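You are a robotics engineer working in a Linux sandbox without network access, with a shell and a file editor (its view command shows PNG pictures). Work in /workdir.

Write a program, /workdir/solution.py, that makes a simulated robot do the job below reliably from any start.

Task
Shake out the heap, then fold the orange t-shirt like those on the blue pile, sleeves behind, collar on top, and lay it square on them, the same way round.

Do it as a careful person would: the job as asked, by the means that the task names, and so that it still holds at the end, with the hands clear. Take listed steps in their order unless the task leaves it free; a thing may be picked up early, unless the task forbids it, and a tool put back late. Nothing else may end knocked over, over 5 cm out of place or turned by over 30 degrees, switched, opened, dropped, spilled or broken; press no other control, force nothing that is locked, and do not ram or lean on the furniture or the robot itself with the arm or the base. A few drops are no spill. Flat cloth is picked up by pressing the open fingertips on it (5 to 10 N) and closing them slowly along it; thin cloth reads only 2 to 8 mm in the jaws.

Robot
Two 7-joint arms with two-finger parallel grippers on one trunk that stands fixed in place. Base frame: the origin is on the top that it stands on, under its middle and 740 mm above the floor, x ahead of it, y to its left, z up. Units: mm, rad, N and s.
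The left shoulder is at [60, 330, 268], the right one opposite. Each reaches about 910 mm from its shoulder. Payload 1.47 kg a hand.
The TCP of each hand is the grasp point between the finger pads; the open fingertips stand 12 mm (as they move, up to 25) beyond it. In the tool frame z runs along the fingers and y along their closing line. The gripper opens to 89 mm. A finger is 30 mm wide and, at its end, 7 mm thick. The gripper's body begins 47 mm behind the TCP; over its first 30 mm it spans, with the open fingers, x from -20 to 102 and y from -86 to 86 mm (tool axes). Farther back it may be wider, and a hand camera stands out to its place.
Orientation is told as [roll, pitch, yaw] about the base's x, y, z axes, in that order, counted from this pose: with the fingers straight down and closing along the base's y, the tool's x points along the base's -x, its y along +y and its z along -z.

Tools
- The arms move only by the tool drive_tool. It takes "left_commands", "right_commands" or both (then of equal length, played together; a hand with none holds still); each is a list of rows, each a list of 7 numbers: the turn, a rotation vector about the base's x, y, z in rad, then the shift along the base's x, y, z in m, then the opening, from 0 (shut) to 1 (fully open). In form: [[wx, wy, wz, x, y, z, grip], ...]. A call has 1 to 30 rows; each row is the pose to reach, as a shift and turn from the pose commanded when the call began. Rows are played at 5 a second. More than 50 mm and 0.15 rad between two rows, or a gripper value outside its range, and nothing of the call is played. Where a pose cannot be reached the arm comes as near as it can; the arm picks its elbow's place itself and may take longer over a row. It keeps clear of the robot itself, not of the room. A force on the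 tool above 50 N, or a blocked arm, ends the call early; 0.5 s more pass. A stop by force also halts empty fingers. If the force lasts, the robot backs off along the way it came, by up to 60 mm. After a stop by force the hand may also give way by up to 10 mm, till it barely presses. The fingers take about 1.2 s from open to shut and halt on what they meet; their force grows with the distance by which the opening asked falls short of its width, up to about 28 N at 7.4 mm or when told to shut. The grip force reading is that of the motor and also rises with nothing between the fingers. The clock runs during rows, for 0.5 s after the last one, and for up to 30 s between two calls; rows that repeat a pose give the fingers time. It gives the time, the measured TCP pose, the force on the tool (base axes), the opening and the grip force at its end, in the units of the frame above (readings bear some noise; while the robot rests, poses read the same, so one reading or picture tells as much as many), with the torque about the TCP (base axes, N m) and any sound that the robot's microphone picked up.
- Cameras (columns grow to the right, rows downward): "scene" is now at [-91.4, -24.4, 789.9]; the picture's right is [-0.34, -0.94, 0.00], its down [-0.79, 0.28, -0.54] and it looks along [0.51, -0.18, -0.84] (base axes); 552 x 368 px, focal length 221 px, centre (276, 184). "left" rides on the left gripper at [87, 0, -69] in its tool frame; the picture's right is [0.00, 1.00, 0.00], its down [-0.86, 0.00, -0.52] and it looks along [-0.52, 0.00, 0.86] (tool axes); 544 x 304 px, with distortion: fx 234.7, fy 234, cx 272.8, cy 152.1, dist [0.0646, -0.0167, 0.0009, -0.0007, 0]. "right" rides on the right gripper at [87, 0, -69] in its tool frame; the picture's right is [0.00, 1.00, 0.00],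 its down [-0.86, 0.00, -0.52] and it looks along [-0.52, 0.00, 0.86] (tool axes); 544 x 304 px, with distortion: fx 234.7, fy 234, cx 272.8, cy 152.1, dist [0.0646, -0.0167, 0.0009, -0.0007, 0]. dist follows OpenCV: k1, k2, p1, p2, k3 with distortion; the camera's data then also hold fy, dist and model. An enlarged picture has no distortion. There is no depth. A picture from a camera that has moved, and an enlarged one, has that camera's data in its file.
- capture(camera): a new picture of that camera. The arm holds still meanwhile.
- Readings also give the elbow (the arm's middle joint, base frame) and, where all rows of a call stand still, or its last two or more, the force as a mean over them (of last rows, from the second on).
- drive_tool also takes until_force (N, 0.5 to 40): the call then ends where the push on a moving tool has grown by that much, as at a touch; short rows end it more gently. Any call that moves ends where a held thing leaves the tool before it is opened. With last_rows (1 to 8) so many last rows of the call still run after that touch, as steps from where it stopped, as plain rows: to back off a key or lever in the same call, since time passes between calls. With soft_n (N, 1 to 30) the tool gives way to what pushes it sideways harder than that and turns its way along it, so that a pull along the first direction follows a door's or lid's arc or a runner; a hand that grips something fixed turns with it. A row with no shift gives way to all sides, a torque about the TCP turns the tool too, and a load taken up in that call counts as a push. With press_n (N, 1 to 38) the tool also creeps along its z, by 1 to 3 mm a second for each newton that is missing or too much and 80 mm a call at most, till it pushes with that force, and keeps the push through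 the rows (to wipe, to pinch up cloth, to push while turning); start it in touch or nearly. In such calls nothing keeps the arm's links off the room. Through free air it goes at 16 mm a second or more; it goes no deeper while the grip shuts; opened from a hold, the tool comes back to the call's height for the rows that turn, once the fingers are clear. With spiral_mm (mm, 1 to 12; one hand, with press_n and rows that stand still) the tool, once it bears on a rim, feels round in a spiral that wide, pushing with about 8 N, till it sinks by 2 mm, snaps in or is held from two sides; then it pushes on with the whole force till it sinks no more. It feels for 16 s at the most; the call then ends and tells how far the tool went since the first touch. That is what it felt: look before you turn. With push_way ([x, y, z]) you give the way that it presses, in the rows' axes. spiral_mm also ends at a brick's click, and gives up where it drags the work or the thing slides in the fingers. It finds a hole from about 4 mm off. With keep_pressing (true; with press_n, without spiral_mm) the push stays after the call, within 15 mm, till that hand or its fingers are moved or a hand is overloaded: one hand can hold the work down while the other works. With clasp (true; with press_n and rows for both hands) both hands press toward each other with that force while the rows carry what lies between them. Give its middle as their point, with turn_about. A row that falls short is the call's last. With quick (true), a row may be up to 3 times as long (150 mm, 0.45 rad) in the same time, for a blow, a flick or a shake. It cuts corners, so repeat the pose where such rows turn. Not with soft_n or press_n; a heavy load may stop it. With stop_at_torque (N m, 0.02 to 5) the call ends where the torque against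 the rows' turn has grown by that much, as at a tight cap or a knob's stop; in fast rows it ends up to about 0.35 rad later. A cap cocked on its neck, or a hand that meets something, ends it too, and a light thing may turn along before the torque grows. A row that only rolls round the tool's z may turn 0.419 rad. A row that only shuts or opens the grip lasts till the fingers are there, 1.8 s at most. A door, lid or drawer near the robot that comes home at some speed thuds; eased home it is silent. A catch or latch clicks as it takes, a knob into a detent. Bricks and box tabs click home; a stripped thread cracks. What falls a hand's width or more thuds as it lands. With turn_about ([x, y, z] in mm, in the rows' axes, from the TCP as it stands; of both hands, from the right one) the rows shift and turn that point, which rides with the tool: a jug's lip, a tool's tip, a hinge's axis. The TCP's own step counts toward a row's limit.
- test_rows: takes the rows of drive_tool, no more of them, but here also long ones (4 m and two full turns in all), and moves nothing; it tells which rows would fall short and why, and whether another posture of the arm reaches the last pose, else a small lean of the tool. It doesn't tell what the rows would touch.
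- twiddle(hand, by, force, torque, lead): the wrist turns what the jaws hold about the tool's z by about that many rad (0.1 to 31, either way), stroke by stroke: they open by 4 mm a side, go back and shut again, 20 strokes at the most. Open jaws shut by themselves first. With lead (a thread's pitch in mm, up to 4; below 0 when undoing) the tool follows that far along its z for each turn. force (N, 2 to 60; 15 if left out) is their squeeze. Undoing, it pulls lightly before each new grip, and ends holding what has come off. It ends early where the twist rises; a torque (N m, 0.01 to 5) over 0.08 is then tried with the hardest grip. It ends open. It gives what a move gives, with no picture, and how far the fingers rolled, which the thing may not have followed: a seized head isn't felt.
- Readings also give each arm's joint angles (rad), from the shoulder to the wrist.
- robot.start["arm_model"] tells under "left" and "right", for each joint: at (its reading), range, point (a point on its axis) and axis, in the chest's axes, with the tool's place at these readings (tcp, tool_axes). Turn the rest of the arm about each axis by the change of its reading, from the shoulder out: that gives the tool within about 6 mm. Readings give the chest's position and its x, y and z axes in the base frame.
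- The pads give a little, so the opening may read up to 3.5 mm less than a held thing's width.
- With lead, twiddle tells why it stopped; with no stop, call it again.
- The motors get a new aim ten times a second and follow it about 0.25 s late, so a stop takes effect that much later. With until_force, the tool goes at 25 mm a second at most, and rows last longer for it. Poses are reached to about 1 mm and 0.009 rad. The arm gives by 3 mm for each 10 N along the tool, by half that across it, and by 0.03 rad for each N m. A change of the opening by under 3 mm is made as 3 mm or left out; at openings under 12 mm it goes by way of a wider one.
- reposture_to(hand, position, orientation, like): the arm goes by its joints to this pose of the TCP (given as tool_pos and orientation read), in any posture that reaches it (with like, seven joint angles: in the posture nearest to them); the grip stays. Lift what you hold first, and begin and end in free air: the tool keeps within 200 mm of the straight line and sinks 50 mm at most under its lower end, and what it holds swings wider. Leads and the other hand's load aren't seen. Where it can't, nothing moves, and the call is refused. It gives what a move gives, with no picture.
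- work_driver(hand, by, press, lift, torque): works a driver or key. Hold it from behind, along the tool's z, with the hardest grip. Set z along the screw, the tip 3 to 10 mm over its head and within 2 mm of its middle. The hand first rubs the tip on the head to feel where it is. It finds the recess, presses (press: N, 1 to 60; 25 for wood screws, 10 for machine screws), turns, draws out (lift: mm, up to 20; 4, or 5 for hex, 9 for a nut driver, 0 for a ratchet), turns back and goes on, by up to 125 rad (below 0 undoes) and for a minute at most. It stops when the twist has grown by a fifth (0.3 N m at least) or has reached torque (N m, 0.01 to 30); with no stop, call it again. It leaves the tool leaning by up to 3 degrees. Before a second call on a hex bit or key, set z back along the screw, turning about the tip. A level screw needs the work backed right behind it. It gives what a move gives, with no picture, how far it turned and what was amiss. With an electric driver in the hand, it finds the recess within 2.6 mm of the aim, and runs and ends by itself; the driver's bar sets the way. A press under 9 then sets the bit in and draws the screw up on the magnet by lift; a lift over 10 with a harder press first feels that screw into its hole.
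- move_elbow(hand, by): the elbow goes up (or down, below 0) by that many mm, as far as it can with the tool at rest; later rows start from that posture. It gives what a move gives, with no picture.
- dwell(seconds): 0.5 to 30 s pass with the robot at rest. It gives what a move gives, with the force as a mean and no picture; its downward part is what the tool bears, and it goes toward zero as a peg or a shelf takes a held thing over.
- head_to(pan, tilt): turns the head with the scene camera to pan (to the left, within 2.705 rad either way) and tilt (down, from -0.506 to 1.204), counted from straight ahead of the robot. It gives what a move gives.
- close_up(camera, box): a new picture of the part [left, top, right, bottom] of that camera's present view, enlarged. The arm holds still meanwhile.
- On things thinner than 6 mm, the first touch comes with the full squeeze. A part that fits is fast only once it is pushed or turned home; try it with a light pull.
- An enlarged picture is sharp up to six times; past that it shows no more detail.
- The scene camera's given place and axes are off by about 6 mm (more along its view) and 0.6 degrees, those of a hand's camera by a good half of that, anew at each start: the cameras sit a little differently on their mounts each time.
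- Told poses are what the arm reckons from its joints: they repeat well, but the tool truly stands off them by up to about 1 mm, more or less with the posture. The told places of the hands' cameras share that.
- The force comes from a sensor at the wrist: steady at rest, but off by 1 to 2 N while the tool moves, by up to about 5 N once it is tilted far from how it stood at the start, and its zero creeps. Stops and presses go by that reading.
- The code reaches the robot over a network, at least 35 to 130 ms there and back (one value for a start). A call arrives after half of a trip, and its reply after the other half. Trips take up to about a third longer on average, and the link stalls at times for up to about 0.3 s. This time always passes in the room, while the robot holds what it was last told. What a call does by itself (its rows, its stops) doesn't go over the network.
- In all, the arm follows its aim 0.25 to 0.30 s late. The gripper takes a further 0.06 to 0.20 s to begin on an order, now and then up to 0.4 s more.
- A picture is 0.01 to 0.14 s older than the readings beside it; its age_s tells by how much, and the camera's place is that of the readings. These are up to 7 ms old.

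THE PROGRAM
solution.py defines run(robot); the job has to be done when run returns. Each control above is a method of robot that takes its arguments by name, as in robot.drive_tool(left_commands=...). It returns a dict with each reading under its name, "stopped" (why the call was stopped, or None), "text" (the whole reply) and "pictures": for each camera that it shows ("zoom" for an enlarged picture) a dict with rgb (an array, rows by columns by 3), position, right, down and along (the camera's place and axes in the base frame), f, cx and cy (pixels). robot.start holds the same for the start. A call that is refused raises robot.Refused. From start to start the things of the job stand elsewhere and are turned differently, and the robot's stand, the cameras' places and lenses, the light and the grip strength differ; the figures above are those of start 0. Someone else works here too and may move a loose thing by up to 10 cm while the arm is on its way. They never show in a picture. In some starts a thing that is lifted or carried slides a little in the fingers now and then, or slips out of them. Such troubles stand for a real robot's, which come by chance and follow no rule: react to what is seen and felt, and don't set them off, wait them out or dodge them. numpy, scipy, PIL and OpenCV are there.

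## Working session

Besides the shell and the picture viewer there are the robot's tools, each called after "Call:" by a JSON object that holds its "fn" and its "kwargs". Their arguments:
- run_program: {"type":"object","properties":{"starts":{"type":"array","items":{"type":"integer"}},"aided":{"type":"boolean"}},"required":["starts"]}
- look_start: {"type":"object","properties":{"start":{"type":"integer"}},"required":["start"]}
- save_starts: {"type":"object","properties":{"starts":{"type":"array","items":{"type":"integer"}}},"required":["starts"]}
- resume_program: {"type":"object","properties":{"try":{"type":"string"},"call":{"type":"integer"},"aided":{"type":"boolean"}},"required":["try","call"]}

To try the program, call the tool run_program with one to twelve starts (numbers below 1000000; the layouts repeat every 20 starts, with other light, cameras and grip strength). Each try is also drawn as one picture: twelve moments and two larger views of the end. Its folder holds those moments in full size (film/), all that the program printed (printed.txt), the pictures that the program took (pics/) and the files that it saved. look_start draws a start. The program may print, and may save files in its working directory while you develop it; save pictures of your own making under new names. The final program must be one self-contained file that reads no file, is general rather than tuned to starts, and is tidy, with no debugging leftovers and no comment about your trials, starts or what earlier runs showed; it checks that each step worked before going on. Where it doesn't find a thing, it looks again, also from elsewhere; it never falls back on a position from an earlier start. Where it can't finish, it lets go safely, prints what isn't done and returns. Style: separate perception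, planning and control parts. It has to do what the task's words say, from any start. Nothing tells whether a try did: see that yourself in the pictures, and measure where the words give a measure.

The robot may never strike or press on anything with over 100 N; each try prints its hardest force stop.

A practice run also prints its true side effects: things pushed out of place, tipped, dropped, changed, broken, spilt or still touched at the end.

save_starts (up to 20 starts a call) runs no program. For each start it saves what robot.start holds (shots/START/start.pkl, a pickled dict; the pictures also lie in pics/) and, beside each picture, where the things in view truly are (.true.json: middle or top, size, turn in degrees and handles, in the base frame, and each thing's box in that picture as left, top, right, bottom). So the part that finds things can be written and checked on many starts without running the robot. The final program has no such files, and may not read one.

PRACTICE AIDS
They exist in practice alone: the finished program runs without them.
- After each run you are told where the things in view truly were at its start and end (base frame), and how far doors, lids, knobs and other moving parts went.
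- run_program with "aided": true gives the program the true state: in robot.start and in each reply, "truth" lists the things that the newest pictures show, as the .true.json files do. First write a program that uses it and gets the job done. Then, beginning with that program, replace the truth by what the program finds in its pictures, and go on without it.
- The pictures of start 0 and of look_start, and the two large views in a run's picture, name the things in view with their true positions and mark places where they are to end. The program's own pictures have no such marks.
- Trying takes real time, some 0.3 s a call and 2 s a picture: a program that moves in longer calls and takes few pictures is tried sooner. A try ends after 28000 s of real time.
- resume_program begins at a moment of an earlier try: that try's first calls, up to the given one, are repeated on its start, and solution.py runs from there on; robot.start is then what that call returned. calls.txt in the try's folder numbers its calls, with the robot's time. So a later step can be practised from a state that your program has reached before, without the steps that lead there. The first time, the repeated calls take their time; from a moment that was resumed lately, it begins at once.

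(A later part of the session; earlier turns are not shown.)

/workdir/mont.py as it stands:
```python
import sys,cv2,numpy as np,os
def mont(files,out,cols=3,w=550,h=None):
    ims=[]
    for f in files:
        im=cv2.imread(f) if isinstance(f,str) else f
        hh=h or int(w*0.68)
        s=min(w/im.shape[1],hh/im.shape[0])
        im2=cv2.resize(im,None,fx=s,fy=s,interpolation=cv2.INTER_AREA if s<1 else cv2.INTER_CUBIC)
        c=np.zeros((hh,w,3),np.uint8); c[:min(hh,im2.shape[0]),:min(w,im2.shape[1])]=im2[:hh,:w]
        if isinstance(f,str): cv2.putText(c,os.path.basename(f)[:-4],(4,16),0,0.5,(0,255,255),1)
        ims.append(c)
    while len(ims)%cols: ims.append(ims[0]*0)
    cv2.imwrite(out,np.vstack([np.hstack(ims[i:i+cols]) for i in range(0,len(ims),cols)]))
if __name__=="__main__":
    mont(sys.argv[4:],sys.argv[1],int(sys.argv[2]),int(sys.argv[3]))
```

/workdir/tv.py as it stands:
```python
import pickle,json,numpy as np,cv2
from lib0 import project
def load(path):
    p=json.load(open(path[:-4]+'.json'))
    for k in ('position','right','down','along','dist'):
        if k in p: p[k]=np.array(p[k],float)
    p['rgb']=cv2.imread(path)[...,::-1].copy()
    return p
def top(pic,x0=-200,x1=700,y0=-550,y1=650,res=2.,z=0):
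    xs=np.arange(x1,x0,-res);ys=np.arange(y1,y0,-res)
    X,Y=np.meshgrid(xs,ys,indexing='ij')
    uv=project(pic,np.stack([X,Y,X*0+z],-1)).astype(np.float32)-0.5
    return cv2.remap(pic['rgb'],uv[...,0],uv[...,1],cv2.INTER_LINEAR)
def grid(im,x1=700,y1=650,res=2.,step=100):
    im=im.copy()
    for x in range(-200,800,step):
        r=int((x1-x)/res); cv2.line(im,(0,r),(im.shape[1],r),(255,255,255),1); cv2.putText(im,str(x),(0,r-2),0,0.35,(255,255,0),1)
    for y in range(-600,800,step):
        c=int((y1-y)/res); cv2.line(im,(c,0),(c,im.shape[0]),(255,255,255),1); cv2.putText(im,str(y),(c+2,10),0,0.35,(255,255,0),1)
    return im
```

```bash
cd /workdir && cat src/skills.py
```

```text
class Eyes:
    """Takes the pictures, and learns the head camera's error from what the hands' cameras see."""

    AREA = [(x, y, 0) for x in (120, 610) for y in (-440, 250)]

    def __init__(self, arms):
        self.arms = arms
        self.error, self.pixels, self.places = np.zeros(6), [], []
        arms.park()
        arms.call("head_to", pan=0.0, tilt=0.9)
        self.scene = self.picture("scene")
        self.bare = self.enlarged(self.AREA)
        self.edges = table_edges(Map(self.bare, 0))

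    def picture(self, camera):
        return self.arms.call("capture", camera=camera)["pictures"][camera]

    def enlarged(self, places):
        pixels = np.clip(project(self.scene, places), 0, self.scene["rgb"].shape[1::-1])
        box = [int(v) for v in (*pixels.min(0), *pixels.max(0))]
        return corrected(self.arms.call("close_up", camera="scene", box=box)["pictures"]["zoom"], self.error)

    def from_above(self, hand, place, height, aside=0.0):
        """A picture from a hand's camera that looks down on a place, from over it or from aside."""
        middle = middle_yaw(hand, place)
        yaw = middle + PI / 2 * (1 if self.arms.yaw(hand) > middle else -1)
        side, tilt = -heading(yaw), 0.37 - np.arctan2(aside, height)
        tcp = place + side * (aside - 87 * np.cos(tilt) + 69 * np.sin(tilt))
        z = height - 87 * np.sin(tilt) - 69 * np.cos(tilt)
        p = np.append(tcp, z) - tip_shift(side * tilt)
        self.arms.travel({hand: dict(p=p, yaw=yaw, lean=side * tilt, w=FULL_OPEN)}, hold=2)
        return self.picture(hand)

    def cloth(self):
        """The shirt as the head sees it, with the arms out of the way."""
        self.arms.park()
        cloth = Cloth(Map(self.enlarged(self.AREA), 5), self.edges)
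        cloth.by_head = True
        return cloth

    def heap(self, cloth):
        """The shirt from straight above, where its height hides nothing, if one picture takes it in."""
        hand = "left" if cloth.middle[1] > 50 else "right"
        close = Cloth(Map(self.from_above(hand, cloth.middle - (20, 0), 430), 8, 190), self.edges)
        close.by_head = False
        return close if close.whole else cloth

    def pile_place(self):
        """The middle of the pile's patch as the head sees it."""
        view = Map(corrected(self.picture("scene"), self.error), 30)
        return GRID[painted(blue_outline(view, (400, 0)))].mean(0)

    def pile(self):
        place = self.pile_place()
        pile = measure_pile([self.from_above("left", place, 400, aside) for aside in (0.0, 110.0)], place)
        log("  pile", pile.frame.origin.round(), round(np.degrees(pile.frame.angle) + 90), round(pile.width), round(pile.length), round(pile.top))  #DBG
        return pile

    def hem_on(self, pile):
        """Where the hem of the hanging shirt has come to lie on the pile."""
        picture = self.enlarged([(*corner, pile.top) for corner in pile.corners(90)])
        view = Map(picture, pile.top + 8)
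        hem, width = laid_end(view, pile.frame)
        show_pile(self, view, pile, "hem_on", hem, width)  #DBG
        return hem

    def check(self, cloth, grips, most_wrong):
        """Where the grips truly lie, as seen by the hands that hover over them."""
        places = []
        for hand, grip in zip(HANDS, grips):
            shift, wrong = shift_between(cloth, Map(self.picture(hand), 4, 165), grip.place)
            log("  shift", hand, shift, round(wrong, 3))  #DBG
            if wrong > most_wrong or np.abs(shift).max() > 32:
                raise Trouble("the shirt no longer lies where it was seen")
            places.append(grip.place + shift)
        if cloth.by_head:
            self.pixels += [project(corrected(self.scene, self.error), (*g.place, 5)) for g in grips]
            self.places += [(*place, 5) for place in places]
        return places

    def learn(self):
        if self.places:
            before = corrected(self.bare, -self.error)
            self.error = camera_error(self.scene, np.array(self.pixels), np.array(self.places))
            self.bare = corrected(before, self.error)
            self.edges = table_edges(Map(self.bare, 0))
            log("  edges", self.edges, self.error.round(3))  #DBG


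class Hands:
    """What the two hands do with cloth."""

    HOVER = 130.0

    def __init__(self, arms, eyes):
        self.arms, self.eyes = arms, eyes

    def both(self, way, **options):
        self.arms.move({hand: way for hand in HANDS}, **options)

    def holds(self, hand):
        return self.arms.pose[hand][6] < 1 and self.arms.width(hand) > 0.8

    def line(self):
        """The middle between the hands, the angle from the right one to the left one, and their distance."""
        left, right = (self.arms.at(hand) for hand in HANDS)
        return (left + right) / 2, angle_of(left - right), dist(left[:2], right[:2])

    def hover(self, grips, goal=None):
        """Brings the open hands over their grips; where these are close, the wrists lean apart."""
        span = grips[0].place - grips[1].place
        apart = 0.1 * unit(span) * (np.linalg.norm(span) < 220)
        goals = {hand: dict(p=(*grip.place, 210), yaw=yaw, lean=-sign * apart, w=grip.opening)
                 for hand, grip, yaw, sign in zip(HANDS, grips, yaws_for(grips, goal), (1, -1))}
        self.arms.travel(goals, [dict(z=self.HOVER)], hold=2)

    def pinch(self, cloth, grips, goal=None, most_wrong=0.15, abreast=False):
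        """Presses both open hands on the cloth and closes them along it."""
        self.hover(grips, goal)
        places = self.eyes.check(cloth, grips, most_wrong)
        self.eyes.learn()
        if abreast:
            shift = np.mean([place - grip.place for place, grip in zip(places, grips)], axis=0)
            places = [grip.place + shift for grip in grips]
        self.arms.move({hand: [dict(p=(*place, 70)), dict(z=TIP + 16), dict(z=TIP + 6)]
                        for hand, place in zip(HANDS, places)}, step=60)
        self.both([dict(n=3), dict(w=0, n=4)], press_n=7)
        self.check_hold()

    def check_hold(self):
        if not all(self.holds(hand) for hand in HANDS):
            raise Trouble("a hand holds no cloth")

    def carry(self, middles, angle=None, span=None, **options):
        """Takes the middle between the hands along a path; they turn and part on the way to its last point."""
        start, first_angle, first_span = self.line()
        turn = 0.0 if angle is None else wrap(angle - first_angle)
        span = first_span if span is None else span
        middles = np.array(middles, float)
        if abs(turn) > 0.3:
            last = middles[-2] if len(middles) > 1 else start
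            count = int(np.ceil(abs(turn) / 0.3))
            shares = np.append(np.zeros(len(middles) - 1), np.arange(1, count + 1) / count)
            middles = np.vstack([middles[:-1], np.linspace(last, middles[-1], count + 1)[1:]])
        else:
            shares = np.append(np.zeros(len(middles) - 1), 1.0)
        ways = {hand: [] for hand in HANDS}
        for middle, share in zip(middles, shares):
            half = heading(first_angle + share * turn) * (first_span + share * (span - first_span)) / 2
            for hand, sign in zip(HANDS, (1, -1)):
                ways[hand].append(dict(p=(*(middle[:2] + sign * half), middle[2]),
                                       yaw=self.arms.yaw(hand) + share * turn))
        self.arms.move(ways, **options)
        self.check_hold()

    def lead(self, pairs, **options):
        """Takes the left and the right hand through pairs of places."""
        self.arms.move({hand: [dict(p=p) for p in places] for hand, places in zip(HANDS, zip(*pairs))}, **options)
        self.check_hold()

    def shake(self, by, times=2):
        by = np.array(by, float)
        self.both([dict(by=-by), dict(by=by)] * times, step=149, quick=True)
        self.check_hold()

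    def stretch(self, most):
        """Parts the hands until the cloth between them is taut, and eases it again."""
        middle = self.line()[0]
        self.carry([middle], span=most, until_force=3)
        self.carry([middle], span=self.line()[2] - 7)

    def release(self, onward, opening=36.0, hands=HANDS, sweep=0.0):
        """Opens so that the finger on the cloth's side stays where it is, brushes onward, and rises."""
        onward = np.append(onward, 0.0)
        way = [dict(w=opening, by=onward * opening / 2, n=3), dict(n=1),
               dict(by=sweep * (onward + (0, 0, 0.4)), n=1 + int(sweep / 15)), dict(by=(0, 0, 100))]
        self.arms.move({hand: way for hand in hands})

    def turn_over(self, way, radii, short):
        self.arms.move({hand: [dict(p=self.arms.at(hand) + (*(onward * way), up)) for onward, up in arc(radius, short)]
                        for hand, radius in zip(HANDS, radii)})
        self.check_hold()
        self.release(way, sweep=P["sweep"])

    def slide(self, grips, by):
        """Presses the cloth and draws it along the table."""
        self.hover(grips)
        self.both([dict(z=70), dict(z=TIP + 16), dict(z=TIP + 6)], step=60)
        self.both([dict(n=3), dict(by=(*by, 0))], step=20, press_n=4)
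        self.both([dict(by=(0, 0, 100))])

    def let_go(self, lane):
        """Lays whatever is still held on the free part of the table, and lifts the hands clear."""
        self.arms.sync()
        holding = [hand for hand in HANDS if self.holds(hand)]
        low = [hand for hand in holding if self.arms.at(hand)[2] < 60]
        free = [hand for hand in HANDS if hand not in holding or len(low) == len(holding)]
        if free:
            self.arms.move({hand: [dict(w=45), dict(z=max(self.arms.at(hand)[2], 170))] for hand in free})
            self.arms.park(free)
        if len(free) == 1:
            self.arms.move({holding[0]: [dict(z=450), dict(p=(270, lane, 450)), dict(p=(490, lane, 70))]})
        elif not free:
            self.carry([(*self.line()[0][:2], 450), (270, lane, 450)], PI / 2)
            self.carry([(490, lane, 70)])
        if len(free) < 2:
            self.release((1, 0), 45, holding)
```

```bash
cd /workdir && cat src/job.py src/dbg2.py src/var.py; cat ed.py lg.sh
```

```text
class Job:
    """The steps of the task. Each begins with a fresh look at the shirt."""

    def __init__(self, robot):
        self.arms = Arms(robot)
        self.eyes = Eyes(self.arms)
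        self.hands = Hands(self.arms, self.eyes)
        self.pile = self.eyes.pile()
        self.last_hold = None
        self.step = self.spread

    @property
    def far_edge(self):
        return self.eyes.edges[0]

    def lane(self, outline=SHIRT, margin=25.0):
        return free_lane(self.pile, outline, self.far_edge - 430, margin)

    def start_over(self, reason):
        self.step, self.last_hold = self.spread, None
        raise Trouble(reason)

    def spread(self, cloth):
        """Lifts the shirt by two places, shakes it and lays it out, until it lies flat and face down."""
        flat, folded = fit_shirt(cloth, self.far_edge, None if self.last_hold in (None, "side") else 0.0)
        show(self, cloth, "spread", [flat, folded])  #DBG
        if self.last_hold and lies_ready(cloth, flat, self.lane(), self.far_edge):
            self.step = self.fold_left
            return self.step(cloth)
        if folded.score < 0.84:
            cloth = self.eyes.heap(cloth)
        hold, grips = next_hold(cloth, folded, self.last_hold, self.far_edge)
        show(self, cloth, hold, [], grips)  #DBG
        hands = self.hands
        hands.pinch(cloth, grips, Frame((350, -50), 0), most_wrong=0.3 if hold == "tips" else 0.15)
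        self.last_hold = hold
        middle, _, span = hands.line()
        lane = self.lane()
        hands.carry([(*middle[:2], 120), (380, max(lane, -100), 480)], PI / 2, span if hold == "tips" else span - 15)
        if hold == "tips":
            hands.shake((0, 0, 120))
        hands.stretch(540 if hold == "tips" else span + 20)
        hands.shake((100, 0, 0) if hold == "hem" else (0, 0, 90))
        path = lay_path(hold, lane, self.far_edge)
        hands.carry(path[:1], hold=3)
        hands.carry(path[1:])
        hands.release(unit(np.subtract(path[-1], path[-2])[:2]), 44)

    def fold_side(self, cloth, frame, sign):
        grips, way, radii = side_fold(cloth, frame, sign, self.pile.width / 2)
        show(self, cloth, "side", [], grips, radii)  #DBG
        self.hands.pinch(cloth, grips)
        self.hands.turn_over(way, radii, 0.45)

    def fold_left(self, cloth):
        flat, _ = fit_shirt(cloth, self.far_edge, 0.0)
        if not lies_ready(cloth, flat, self.lane(), self.far_edge):
            self.start_over("the shirt does not lie flat")
        self.fold_side(cloth, flat.frame, 1)
        self.step = self.fold_right

    def fold_right(self, cloth):
        _, shape = fit_shirt(cloth, self.far_edge, 0.0)
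        show(self, cloth, "left folded", [shape])  #DBG
        if shape.score < 0.86 or abs(wrap(shape.frame.angle)) > 0.35:
            self.start_over("the left side is not folded straight")
        frame = shape.frame
        lane = self.lane(clipped(SHIRT, np.array([0.0, 1.0]), self.pile.width / 2), 20)
        if frame.origin[1] < lane - 50:
            grips = [Grip(frame.place((a, 68)), frame.along, 30) for a in (330, 60)]
            self.hands.slide(grips, (0, lane - frame.origin[1]))
            return
        self.fold_side(cloth, frame, -1)
        self.step = self.drape

    def strip(self, cloth):
        box = Box(cloth.outline, 0.0)
        show(self, cloth, "strip", [], [], [box.length, box.width, box.fill * 100])  #DBG
        detail(self, cloth)  #DBG
        if abs(box.width - self.pile.width) > 50 or box.length < 390:
            self.start_over("the sides are not folded straight")
        return box

    def drape(self, cloth):
        box = self.strip(cloth)
        self.pile = self.eyes.pile()
        grips = collar_grips(cloth, box)
        show(self, cloth, "drape", [], grips)  #DBG
        hands, frame = self.hands, self.pile.frame
        hands.pinch(cloth, grips, Frame(frame.place((Drape.COLLAR, 0)), frame.angle), abreast=True)
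        middle, _, span = hands.line()
        plan = Drape(self.pile, span + P["taut"])
        high = np.mean(plan.above()[0], axis=0)
        lifted = middle[:2] - box.frame.along * plan.HANGING * 0.6
        hands.carry([(*lifted, TIP + plan.HANGING * 0.7), (*lifted, high[2])], step=35)
        hang(self, "strip")  #DBG
        hands.carry([high], frame.angle + PI / 2, plan.span, step=30)
        for last_try in (False, False, False, True):
            hands.lead(plan.above(), hold=6)
            way_down = plan.hem_down()
            hands.lead(way_down, step=25)
            if plan.correct(self.eyes.hem_on(self.pile)) or last_try:
                break
            log("  AIM", round(plan.start), round(plan.tilt))  #DBG
            hands.lead(way_down[:1], step=30)
        hands.lead(plan.over(), step=25)
        hang(self, "down", self.pile)  #DBG
        hands.release(-frame.along, sweep=P["sweep"])
        self.step = self.check

    def check(self, _):
        frame = self.pile.frame
        self.arms.park()
        hang(self, "end", self.pile, 60)  #DBG
        view = Map(self.eyes.from_above("left", frame.origin, 420), self.pile.top + 15, 190)
        cloth = Cloth(view, self.eyes.edges)
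        local = frame.local(cloth.outline)
        box = Box(cloth.outline, frame.angle)
        show_pile(self.eyes, view, self.pile, "result", local.min(0), local.max(0), box.fill * 100)  #DBG
        self.arms.park()
        self.step = None


def run(robot):
    job = Job(robot)
    for _ in range(10):
        try:
            job.step(job.eyes.cloth() if job.step != job.check else None)
        except Trouble as trouble:
            log("  TROUBLE", trouble)  #DBG
            print(str(trouble)[:60])  #DBG
            try:
                job.hands.let_go(job.lane())
            except Trouble as trouble:
                log("  TROUBLE 2", trouble)  #DBG
                job.arms.reset()
        if job.step is None:
            return
    print("not done")
P = {}
K = [0]
def show(job, cloth, tag, shapes=(), grips=(), nums=()):
    im = cloth.rgb[..., ::-1].copy()
    for s, col in zip(shapes, ((0, 255, 0), (255, 255, 0))):
        for p in s.parts():
            if len(p) > 2: cv2.polylines(im, [cells_of(p)], True, col, 1)
    for g, col in zip(grips, ((255, 0, 0), (0, 255, 255))):
        for sg in (1, -1):
            q = g.place + sg * g.closing * (g.opening / 2 + 3)
            cv2.line(im, cells_of(q + 15 * perp(g.closing)).tolist(), cells_of(q - 15 * perp(g.closing)).tolist(), col, 2)
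    im = cv2.flip(im[20:320, 20:400], -1).copy()
    txt = " ".join([f"{s.score:.3f}" for s in shapes] + [f"{v:.0f}" for v in nums])
    cv2.putText(im, txt, (2, 294), 0, 0.5, (255, 255, 255), 1)
    K[0] += 1
    cv2.imwrite(f"d{K[0]:02d}_{tag.replace(' ', '_')}.png", im)
    log("  SHOW", K[0], tag, txt, *[np.round([*s.frame.origin, np.degrees(wrap(s.frame.angle)), np.degrees(s.values[3]), s.values[4]]) for s in shapes], "print", area_of(cloth.print))
    if shapes or nums: tlog(job.arms, tag)
def keep(job, tag, pic):
    K[0] += 1
    cv2.imwrite(f"d{K[0]:02d}_{tag.replace(' ', '_')}.png", pic["rgb"][..., ::-1])
def show_pile(eyes, view, pile, tag, *nums):
    g = np.stack(np.meshgrid(np.arange(160, -160, -1.), np.arange(200, -200, -1.), indexing="ij"), -1)
    c = ((pile.frame.place(g) - ORIGIN) / CELL)[..., ::-1].astype(np.float32)
    im = cv2.remap(view.rgb, c, None, cv2.INTER_CUBIC)
    cv2.rectangle(im, (200 - 94, 160 - 114), (200 + 94, 160 + 114), (0, 255, 0), 1)
    txt = " ".join(f"{v:.0f}" for v in np.hstack(nums))
    cv2.putText(im, txt, (2, 314), 0, 0.55, (255, 255, 255), 1)
    keep(None, tag, dict(rgb=im)); log("  PILEVIEW", tag, txt); plog(eyes.arms, pile)
def plog(arms, pile):
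    t, b = truth_of(arms), truth_of(arms, "blue")
    if t and b:
        f = Frame(b["centre"][:2], np.radians(b["yaw"] - 90))
        L = lambda p: [int(v) for v in (*f.local(p[:2]), p[2])]
        log("  INPILE own", [L(p) for p in t["own_corners"]], "box", [L(p)[:2] for p in t["corners"]], "neck", L(t["neck"]), "top", t["top_z"], "pile seen", L([*pile.frame.origin, np.degrees(pile.frame.angle - f.angle)]))
def hang(job, tag, pile=None, top=None):
    m = job.hands.line()[0]; c = m[:2] if pile is None else pile.frame.origin
    r = 170 if pile is not None or job.hands.line()[2] < 200 else 260
    keep(job, "h_" + tag, job.eyes.enlarged([(c[0] + i * 110, c[1] + j * r, z) for i in (-1.4, 1) for j in (-1, 1) for z in (0, top or m[2])]))
    tlog(job.arms, tag)
def detail(job, cloth):
    lo, hi = cloth.outline.min(0) - 20, cloth.outline.max(0) + 20
    keep(job, "detail", job.eyes.enlarged([(x, y, 0) for x in (lo[0], hi[0]) for y in (lo[1], hi[1])]))
_run = run
def run(robot):
    import traceback
    v = variant() // 20 % 6
    for k, vals in VARIANTS.items(): P[k] = vals[v % len(vals)]
    log("wall", time.strftime("%H:%M:%S"), P)
    try: _run(robot)
    except Exception as e:
        log(traceback.format_exc()); print("CRASH", repr(e)[:80])
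    log("wall", time.strftime("%H:%M:%S"))
VARIANTS = dict(bias=[0.5, 0.5, 0.5, 0.9, 0.9, 0.9], inset=[10, 4, 10, 4, 10, 4], low=[20, 20, 28, 28, 20, 28], sweep=[0, 25, 25, 0, 25, 0], taut=[0, 4, 4, 0, 4, 4])
def edit(path, *pairs):
    p='/workdir/src/'+path; s=open(p).read()
    for a,b in pairs:
        assert s.count(a)==1,(path,a,s.count(a))
        s=s.replace(a,b)
    open(p,'w').write(s)
def between(path,a,b=None):
    s=open('/workdir/src/'+path).read(); i=s.index(a); j=s.index(b,i) if b else len(s); return s[i:j]
grep -v -e capture -e close_up runs/$1/log.txt | sed -E 's/drive_tool //; s/ F [-0-9.]+ [-0-9.]+ / Fz/g' | cut -c1-${2:-200}
```

```bash
cd /workdir && ls runs | tail -20; ls runs/013_start0 | head -50; cat sheet.py; cat mock.py; cat build.py
```

```text
009_start19
010_start0
010_start112
010_start22
010_start43
010_start66
010_start85
011_start0
011_start112
011_start22
011_start43
011_start66
011_start85
012_start0
013_start0
013_start108
013_start32
013_start53
013_start78
013_start87
calls.txt
d01_spread.png
d02_tips.png
d03_spread.png
d04_hem.png
d05_spread.png
d06_side.png
d07_left_folded.png
d08_side.png
d09_strip.png
d10_detail.png
d11_drape.png
d12_h_strip.png
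d13_hem_on.png
d14_hem_on.png
d15_h_down.png
d16_h_end.png
d17_result.png
film
film.png
log.txt
pics
printed.txt
solution.py
import sys,glob
from mont import mont
# sheet.py out cols w dirs... [-f regex]
import re
a=sys.argv[1:]; rx=None
if '-f' in a: i=a.index('-f'); rx=a[i+1]; a=a[:i]
out,cols,w=a[0],int(a[1]),int(a[2]); files=[]
import numpy as np
for d in a[3:]:
    fs=[f for f in sorted(glob.glob(d+'/d[0-9]*.png')) if not rx or re.search(rx,f.split('/')[-1])]
    files+=fs+[np.zeros((10,10,3),np.uint8)]*((-len(fs))%cols)
mont(files,out,cols,w,int(w*0.8))
"""Dry run with a scripted series of drawn shirts: checks row limits, reach and python errors."""
import sys,os,pickle,numpy as np,importlib.util,shutil,glob
from scipy.spatial.transform import Rotation as Rot
sys.path.insert(0,'/workdir')
import tv
class Refused(Exception): pass
class Mock:
    Refused=Refused
    def __init__(s):
        s.start=pickle.load(open('/workdir/shots/0/start.pkl','rb')); s.t=0
        s.s={k:v for k,v in s.start.items() if k!='pictures'}
    def out(s,**k): s.s['time']=round(s.t,1); return dict(s.s,pictures={},stopped=None,**k)
    def drive_tool(s,quick=False,**k):
        for h in('left','right'):
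            rows=k.get(h+'_commands')
            if not rows: continue
            assert 1<=len(rows)<=30
            r=np.array([[0]*7]+rows); mm=3 if quick else 1
            assert np.all(np.linalg.norm(np.diff(r[:,3:6],axis=0),axis=1)<=0.05*mm+1e-9),'shift'
            assert np.all(np.linalg.norm(np.diff(r[:,:3],axis=0),axis=1)<=0.15*mm+1e-9),('turn',np.linalg.norm(np.diff(r[:,:3],axis=0),axis=1))
            s.s[h+'_tool_pos']=list(np.array(s.s[h+'_tool_pos'])+r[-1,3:6]*1000)
            R=Rot.from_rotvec(r[-1,:3])*Rot.from_euler('xyz',s.s[h+'_orientation'])
            s.s[h+'_orientation']=list(R.as_euler('xyz'))
            s.s[h+'_width']=max(4,round(r[-1,6]*88.8,1)); n=len(rows)
            yaw=s.s[h+'_orientation'][2]; roll=m.wrap(yaw-m.middle_yaw(h,s.s[h+'_tool_pos']))
            f=R.apply([0,0,-1.]); s.s[h+'_joint angles']=[0,0,0,0,0,np.arccos(min(1,-f[2])),roll*(1 if h=='left' else -1)]
        s.t+=0.6+0.2*n; return s.out()
    def capture(s,camera): return dict(stopped=None,pictures={camera:tv.load(D+'003_scene.png')})
    def close_up(s,camera,box): return dict(stopped=None,pictures={'zoom':tv.load(D+'004_zoom.png')})
    def __getattr__(s,n): return lambda **k:s.out()
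D='/workdir/runs/007_start108/pics/'
if __name__=='__main__':
    d='/workdir/tmp/mock_start'+sys.argv[1]; shutil.rmtree(d,ignore_errors=True); os.makedirs(d); os.chdir(d)
    sp=importlib.util.spec_from_file_location('sol','/workdir/solution.py'); m=importlib.util.module_from_spec(sp); sp.loader.exec_module(m)
    px,py,pa=[float(v) for v in sys.argv[2:5]] if len(sys.argv)>2 else (375,380,124)
    def pile(self):
        o=m.Frame((px,py),np.radians(pa-90)).place([(-110,60),(-95,92),(110,92),(110,-92),(-95,-92),(-110,-60)]); return m.Pile(o,42.)
    m.Eyes.pile=pile
    m.Eyes.check=lambda self,c,g,w:[x.place for x in g]
    m.Eyes.hem_on=lambda self,p,L=[np.array([-88.,0]),np.array([-110.,15])]:L.pop()
    m.Eyes.heap=lambda self,c:(self.from_above('right',c.middle,430),c)[1]
    class V: pass
    def drawn(self,polys,fish=None):
        v=V(); v.seen=np.ones(m.GRID.shape[:2],bool); v.orange=np.any([m.painted(p) for p in polys if len(p)>2],0); v.white=~v.seen
        if fish is not None: v.white=np.linalg.norm(m.GRID-fish,axis=2)<30
        v.rgb=np.dstack([v.orange*200]*3).astype(np.uint8); c=m.Cloth(v,self.edges); c.by_head=True; return c
    faceup=len(sys.argv)>5
    def script(self):
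        y=m.free_lane(pile(0),m.SHIRT,150,25); y2=m.free_lane(pile(0),m.clipped(m.SHIRT,np.array([0,1.]),92),150,20); print('lanes',y,y2)
        yield m.Cloth(m.Map(tv.load(D+'004_zoom.png'),5),self.edges)
        yield drawn(self,m.Shape(520,y,0,0,50).parts())
        if faceup:
            yield drawn(self,m.Shape(385,y,0,np.pi,180).parts(),(440,y))
            yield drawn(self,m.Shape(370,min(-80,y-30)+25,np.pi/2).parts(),(370,y))
        else: yield drawn(self,m.Shape(385,y,0,np.pi,180).parts())
        yield drawn(self,m.Shape(375,y,0).parts())
        if y<y2-50: yield drawn(self,m.Shape(375,y,0,np.pi/2,92).parts()); y=y2
        yield drawn(self,m.Shape(375,y,0,np.pi/2,92).parts())
        strip=m.clipped(m.clipped(m.SHIRT,np.array([0,1.]),92),np.array([0,-1.]),92)
        yield drawn(self,[strip+(150,y)])
        yield drawn(self,[m.clipped(strip,np.array([-1.,0]),-210)+(130,y)])
    def cloth(self):
        self.arms.park()
        if not hasattr(self,'gen'): self.gen=script(self)
        c=next(self.gen); c.by_head=True; return c
    m.Eyes.cloth=cloth
    def check(self,_): self.step=None
    m.Job.check=check
    R=Mock(); m.run(R); print('mock ok',R.t)
import sys
parts=sys.argv[1:]
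open('/workdir/solution.py','w').write("\n".join(open(f'/workdir/src/{p}.py').read() for p in parts))
```

View /workdir/start0/pics/000_scene.png

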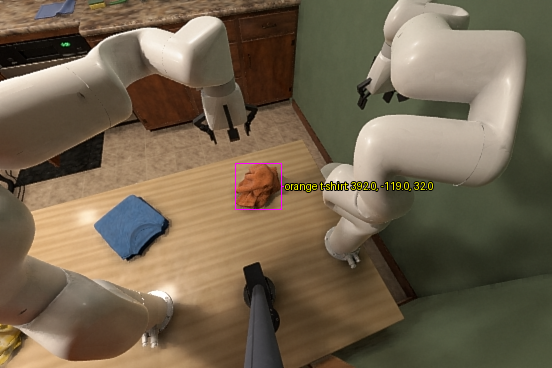

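```bash
cd /workdir && python3 sheet.py tmp/s.png 5 380 runs/013_start0 && sh lg.sh 013_start0 150 | tail -90
```

```text
[26] t=39.6 real=32  |l 511 206 106 Fz0.0 w4.4 q 0.3 0.1 -0.1 2.3 0.1 0.7 -1.9 |r 510 -245 107 Fz0.5 w6.0 q 0.0 0.2 0.1 2.2 0.1 0.8 -1.4
[27] t=41.9 real=18  |l 533 206 206 Fz-0.3 w43.6 q 0.3 0.0 -0.1 2.1 0.1 1.0 -1.9 |r 532 -245 206 Fz0.1 w44.4 q -0.0 0.1 0.1 2.0 0.1 1.1 -1.4
[28] t=43.7 real=2  |l 380 481 301 Fz-0.1 w43.6 q -0.0 -0.5 -0.3 2.2 -0.1 1.3 -1.5 |r 380 -480 301 Fz0.0 w44.4 q -0.3 -0.4 -0.1 2.2 -0.0 1.3 -1.6
  SHOW 3 spread 0.873 0.901 [332. -35.   2.   0. 400.] [325. -39.   6. 359.  37.] print 0.0
  TRUTH spread [[341, -184, 12], [322, 122, 2], [513, 219, 5], [519, -216, 5]] neck [465.0, -7.0, 6.0] open 0.56 top 45.0 {}
  PILE [375.0, 380.0, 31.0] 124.0
  SHOW 4 hem  print 0.0
[30] t=47.0 real=3  |l 343 99 130 Fz-0.2 w43.6 q 0.4 -0.2 0.3 2.6 0.1 0.8 -0.9 |r 361 -167 130 Fz0.0 w41.2 q 0.1 -0.3 0.4 2.6 0.2 0.8 -1.3
  shift left [-2.  2.] 0.012
  shift right [-8. -0.] 0.015
  edges (584.0, -426.0) [-1.299  0.227  0.937  0.003  0.004 -0.005]
[33] t=49.4 real=8  |l 342 101 31 Fz-0.5 w40.8 q 0.3 0.1 0.3 2.6 -0.1 0.4 -0.8 |r 353 -168 30 Fz-0.2 w41.2 q 0.0 0.0 0.5 2.7 -0.0 0.4 -1.1
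[34] t=57.2 real=75  |l 343 100 27 Fz5.9 w4.0 q 0.4 0.1 0.3 2.6 -0.1 0.4 -0.8 |r 355 -167 27 Fz7.1 w4.4 q 0.0 0.0 0.5 2.7 -0.0 0.4 -1.1
[35] t=59.9 real=31  |l 378 107 477 Fz-0.7 w4.0 q 0.3 -0.2 0.2 1.5 0.0 1.8 -1.0 |r 378 -147 479 Fz-0.4 w4.0 q 0.1 -0.3 0.4 1.6 0.1 1.8 -1.2
[36] t=61.2 real=11  |l 377 124 478 Fz-0.4 w4.0 q 0.3 -0.2 0.2 1.5 0.0 1.8 -1.0 |r 378 -163 479 Fz0.0 w4.0 q 0.0 -0.3 0.3 1.6 0.1 1.8 -1.2
[37] t=62.1 real=6  |l 378 121 478 Fz-0.5 w4.0 q 0.3 -0.2 0.2 1.5 0.0 1.8 -1.0 |r 378 -160 479 Fz-0.2 w4.0 q 0.0 -0.3 0.3 1.6 0.1 1.8 -1.2
[38] t=63.7 real=16  |l 377 121 478 Fz-1.0 w4.0 q 0.3 -0.2 0.2 1.5 0.0 1.8 -1.0 |r 377 -161 478 Fz-0.2 w4.0 q 0.1 -0.3 0.3 1.6 0.1 1.8 -1.2
[39] t=66.0 real=17  |l 601 123 467 Fz-0.4 w4.0 q 0.2 0.3 0.2 1.0 -0.1 1.6 -1.2 |r 602 -162 468 Fz-0.6 w4.0 q 0.1 0.3 0.3 1.0 -0.1 1.6 -1.2
[40] t=69.4 real=23  |l 202 122 63 Fz-0.2 w4.0 q 0.6 -0.5 0.5 3.0 0.4 0.6 -0.8 |r 203 -161 64 Fz-0.2 w4.0 q 0.4 -0.6 0.6 3.0 0.5 0.7 -1.1
[41] t=71.8 real=9  |l 182 118 164 Fz0.0 w43.6 q 0.6 -0.7 0.4 2.8 0.3 1.2 -0.8 |r 184 -156 163 Fz0.1 w44.4 q 0.4 -0.7 0.6 2.7 0.3 1.3 -1.0
[42] t=74.0 real=2  |l 378 482 299 Fz-0.1 w43.6 q 0.0 -0.5 -0.4 2.2 -0.2 1.3 -1.4 |r 377 -482 299 Fz0.2 w44.4 q -0.2 -0.4 -0.2 2.2 -0.1 1.3 -1.5
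  SHOW 5 spread 0.947 0.963 [166. -17.   2.   0. 400.] [164. -18.   2.  89. 190.] print 0.0
  TRUTH spread [[179, -176, 2], [173, 139, 2], [451, 163, 1], [471, -162, 1]] neck [587.0, 8.0, 2.0] open 0.93 top 30.0 {}
  PILE [375.0, 380.0, 31.0] 124.0
  SHOW 6 side 63 33 print 0.0
  TRUTH side [[179, -176, 2], [173, 139, 2], [451, 163, 1], [471, -162, 1]] neck [587.0, 8.0, 2.0] open 0.93 top 30.0 {}
  PILE [375.0, 380.0, 31.0] 124.0
[44] t=77.4 real=3  |l 510 172 130 Fz-0.2 w39.6 q 0.2 0.2 0.2 2.2 -0.0 0.8 0.4 |r 191 132 130 Fz0.1 w40.0 q -0.7 -0.5 1.9 2.1 0.6 1.0 0.8
  shift left [-2.  8.] 0.009
  shift right [-4.  2.] 0.021
  edges (584.0, -424.0) [-3.227e+00  2.200e-02  5.526e+00  3.000e-03  5.000e-03  1.000e-03]
[47] t=79.1 real=4  |l 508 180 29 Fz0.0 w39.6 q 0.2 0.4 0.1 2.2 -0.1 0.6 0.4 |r 187 133 30 Fz0.3 w40.0 q -0.9 -0.7 2.1 2.1 0.8 0.8 0.7
[48] t=82.8 real=26  |l 510 179 27 Fz7.9 w3.2 q 0.2 0.4 0.1 2.2 -0.1 0.6 0.4 |r 188 135 28 Fz6.5 w3.2 q -0.9 -0.7 2.1 2.1 0.8 0.8 0.7
[49] t=85.0 real=23  |l 513 60 58 Fz-0.5 w3.2 q 0.3 0.4 0.2 2.0 -0.1 0.7 0.7 |r 188 71 47 Fz0.6 w3.2 q -0.7 -0.5 1.9 2.4 0.8 0.7 0.7
[50] t=87.3 real=18  |l 513 42 158 Fz0.1 w35.6 q 0.4 0.3 0.2 1.9 -0.1 1.0 0.7 |r 190 54 148 Fz0.4 w35.6 q -0.1 -0.5 1.3 2.4 0.6 1.0 0.8
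[51] t=89.4 real=6  |l 378 481 297 Fz-0.2 w35.6 q -0.1 -0.5 -0.3 2.3 -0.1 1.3 -0.3 |r 378 -480 298 Fz-0.2 w35.6 q -0.5 -0.4 0.0 2.3 0.0 1.3 -0.5
  SHOW 7 left folded 0.972 [157.   1.   2.  89.  93.] print 0.0
  TRUTH left folded [[178, -161, 2], [166, 49, 20], [464, 60, 27], [469, -161, 1]] neck [584.0, 21.0, 2.0] open 0.75 top 44.0 {}
  PILE [375.0, 380.0, 31.0] 124.0
  SHOW 8 side 46 79 print 0.0
  TRUTH side [[178, -161, 2], [166, 49, 20], [464, 60, 27], [469, -161, 1]] neck [584.0, 21.0, 2.0] open 0.75 top 44.0 {}
  PILE [375.0, 380.0, 31.0] 124.0
[53] t=92.4 real=3  |l 196 -159 130 Fz-0.1 w39.6 q 0.5 0.4 0.9 2.0 -0.3 0.9 1.6 |r 494 -183 131 Fz0.2 w40.0 q -0.2 0.1 0.5 2.2 -0.1 0.8 0.4
  shift left [2. 4.] 0.013
  shift right [-4.  2.] 0.041
  edges (582.0, -422.0) [-1.773  0.29   1.136  0.004  0.005  0.   ]
[56] t=94.2 real=6  |l 198 -154 30 Fz-0.2 w39.6 q 0.6 0.5 0.7 2.1 -0.5 0.7 1.7 |r 490 -181 30 Fz0.7 w40.0 q -0.2 0.3 0.5 2.3 -0.3 0.6 0.5
[57] t=102.2 real=84  |l 198 -156 28 Fz5.5 w3.2 q 0.6 0.6 0.7 2.1 -0.5 0.7 1.7 |r 492 -180 28 Fz8.0 w3.6 q -0.2 0.4 0.5 2.3 -0.3 0.6 0.5
[58] t=104.5 real=18  |l 195 -68 53 Fz-0.3 w2.8 q 0.4 0.2 0.8 2.4 -0.3 0.6 1.5 |r 486 -31 68 Fz-0.1 w3.6 q 0.1 0.4 0.5 2.0 -0.3 0.8 0.8
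[59] t=106.8 real=13  |l 195 -49 153 Fz-0.2 w36.4 q 0.3 -0.2 0.9 2.4 0.2 0.9 1.1 |r 485 -12 167 Fz0.1 w36.4 q 0.1 0.3 0.6 1.9 -0.2 1.0 0.8
[60] t=108.8 real=2  |l 380 482 298 Fz-0.2 w36.4 q -0.1 -0.4 -0.3 2.2 -0.1 1.3 -0.3 |r 378 -481 298 Fz0.2 w36.4 q -0.4 -0.4 -0.0 2.3 -0.0 1.3 -0.5
  SHOW 9 strip 436 191 94 print 0.0
  TRUTH strip [[169, -52, 17], [163, 33, 20], [461, 49, 27], [464, -35, 22]] neck [581.0, 11.0, 2.0] open 0.54 top 44.0 {}
  PILE [375.0, 380.0, 31.0] 124.0
[64] t=111.4 real=2  |l 367 432 304 Fz-0.5 w88.8 q 0.2 -0.6 -0.6 2.3 0.1 1.4 -1.8 |r 378 -481 299 Fz0.1 w36.4 q -0.4 -0.4 -0.0 2.3 -0.0 1.3 -0.5
[66] t=113.0 real=1  |l 379 346 323 Fz-0.4 w88.8 q 0.2 -0.6 -0.3 2.3 -0.0 1.4 -1.4 |r 378 -481 299 Fz0.3 w36.4 q -0.4 -0.4 -0.0 2.3 -0.0 1.3 -0.4
  pile [384. 377.] 124 187 226 39
  SHOW 11 drape  print 0.0
[68] t=115.7 real=2  |l 561 84 130 Fz-0.5 w39.6 q 0.4 0.4 -0.0 1.9 0.1 0.9 -1.2 |r 569 -76 130 Fz0.1 w39.2 q 0.0 0.4 0.5 1.8 -0.1 0.9 2.1
  shift left [ 8. -0.] 0.018
  shift right [-0. -2.] 0.01
  edges (584.0, -422.0) [-2.757e+00  1.290e-01  2.175e+00  5.000e-03  4.000e-03 -2.000e-03]
[71] t=117.4 real=4  |l 566 83 31 Fz0.8 w39.6 q 0.4 0.6 0.0 1.9 0.1 0.6 -1.2 |r 572 -77 30 Fz0.8 w39.2 q 0.0 0.6 0.4 1.8 -0.2 0.7 2.1
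[72] t=121.3 real=37  |l 566 82 29 Fz7.7 w4.0 q 0.4 0.6 0.0 1.9 0.1 0.6 -1.2 |r 574 -75 29 Fz6.2 w2.8 q 0.0 0.6 0.4 1.8 -0.2 0.7 2.1
[73] t=125.4 real=65  |l 328 71 495 Fz-0.5 w3.6 q 0.5 -0.3 0.1 1.5 0.1 1.8 -0.8 |r 336 -90 495 Fz-0.2 w2.8 q -0.0 -0.3 0.5 1.5 0.2 1.8 2.0
  TRUTH strip [[282, -29, 81], [275, 14, 75], [287, 40, 365], [302, -75, 361]] neck [343.0, -3.0, 469.0] open 0.09 top 483.0 {}
[75] t=129.7 real=41  |l 278 403 496 Fz-0.7 w3.2 q 0.3 -0.7 -0.3 1.8 -0.1 2.0 -1.0 |r 359 260 491 Fz-0.3 w2.8 q 0.5 0.4 0.9 1.1 -0.4 1.2 2.3
[76] t=132.6 real=40  |l 278 403 496 Fz-0.6 w3.2 q 0.3 -0.7 -0.3 1.8 -0.1 2.0 -1.0 |r 358 260 492 Fz-0.1 w2.8 q 0.5 0.4 0.9 1.1 -0.4 1.2 2.3
[77] t=134.9 real=30  |l 370 464 350 Fz-0.3 w3.2 q 0.3 -0.6 -0.6 2.1 -0.2 1.5 -1.2 |r 449 320 347 Fz-0.6 w2.8 q 0.6 0.7 0.8 1.1 -0.6 0.9 2.3
  PILEVIEW hem_on -102 5 158
  INPILE own [[-100, -11, 58], [-112, 28, 60], [2, 48, 217], [12, -72, 207]] box [[52, -82], [43, 81], [-95, 76], [-105, -70]] neck [50, 1, 325] top 3
  AIM -54 -2
[79] t=136.8 real=16  |l 286 408 461 Fz-0.6 w3.2 q 0.3 -0.7 -0.4 1.9 -0.1 1.9 -1.0 |r 367 266 458 Fz-0.6 w2.8 q 0.5 0.5 0.9 1.1 -0.4 1.2 2.3
[80] t=138.8 real=20  |l 286 409 494 Fz-0.6 w3.2 q 0.3 -0.7 -0.4 1.8 -0.1 2.0 -1.0 |r 366 265 492 Fz-0.6 w2.8 q 0.5 0.4 0.9 1.1 -0.4 1.1 2.2
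[81] t=141.1 real=22  |l 378 470 350 Fz-0.3 w3.2 q 0.4 -0.5 -0.6 2.1 -0.2 1.5 -1.2 |r 456 325 348 Fz-0.4 w2.8 q 0.6 0.7 0.8 1.1 -0.6 0.8 2.3
  PILEVIEW hem_on -92 4 151
  INPILE own [[-87, -9, 59], [-93, 19, 61], [13, 50, 216], [12, -73, 210]] box [[56, -89], [53, 82], [-82, 73], [-87, -79]] neck [59, 2, 326] top 342.
[83] t=145.3 real=50  |l 282 406 81 Fz3.5 w3.2 q 0.1 -0.7 -0.7 3.0 -0.4 0.8 -1.1 |r 365 271 82 Fz3.3 w2.8 q 0.6 0.9 0.7 1.3 -0.6 1.0 2.4
  TRUTH down [[317, 312, 70], [285, 352, 67], [353, 405, 59], [418, 344, 51]] neck [326.0, 350.0, 67.0] open 0.25 top 78.0 {}
  PILE [375.0, 380.0, 31.0] 124.0
[85] t=147.7 real=20  |l 271 396 178 Fz-0.3 w36.0 q 0.2 -0.7 -0.6 2.7 -0.2 1.3 -1.1 |r 349 260 181 Fz0.7 w35.6 q 0.6 0.8 0.8 1.3 -0.5 1.2 2.3
[86] t=150.2 real=4  |l 379 481 298 Fz-0.5 w36.0 q 0.3 -0.5 -0.6 2.2 -0.3 1.4 -1.1 |r 378 -482 297 Fz0.4 w35.6 q -0.4 -0.4 -0.0 2.3 -0.0 1.3 0.6
  TRUTH end [[312, 312, 62], [281, 349, 53], [354, 406, 60], [419, 346, 51]] neck [311.0, 336.0, 62.0] open 0.25 top 81.0 {}
  PILE [375.0, 380.0, 31.0] 124.0
[88] t=152.0 real=1  |l 375 433 324 Fz-0.5 w88.8 q 0.5 -0.6 -0.8 2.2 -0.1 1.5 -1.6 |r 379 -481 297 Fz0.4 w35.6 q -0.4 -0.4 -0.0 2.3 -0.0 1.3 0.6
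  PILEVIEW result -104 -104 111 91 91
  INPILE own [[-90, -21, 62], [-95, 26, 53], [-2, 33, 60], [17, -52, 51]] box [[102, -101], [103, 84], [-84, 84], [-92, -85]] neck [-77, 0, 62] top 81
[90] t=153.6 real=1  |l 379 480 300 Fz-0.2 w88.8 q 0.3 -0.5 -0.6 2.2 -0.3 1.4 -1.3 |r 380 -480 301 Fz0.1 w35.6 q -0.4 -0.4 -0.0 2.2 -0.0 1.3 0.6
[91] reposture_to t=154.7 real=1  |l 380 480 300 Fz-0.1 w88.8 q 0.1 -0.5 -0.4 2.2 -0.2 1.3 -1.4 |r 380 -480 301 Fz0.1 w35.6 q -0.4 -0.4 -0.0 2.2 -0.0 
wall 20:59:28
```

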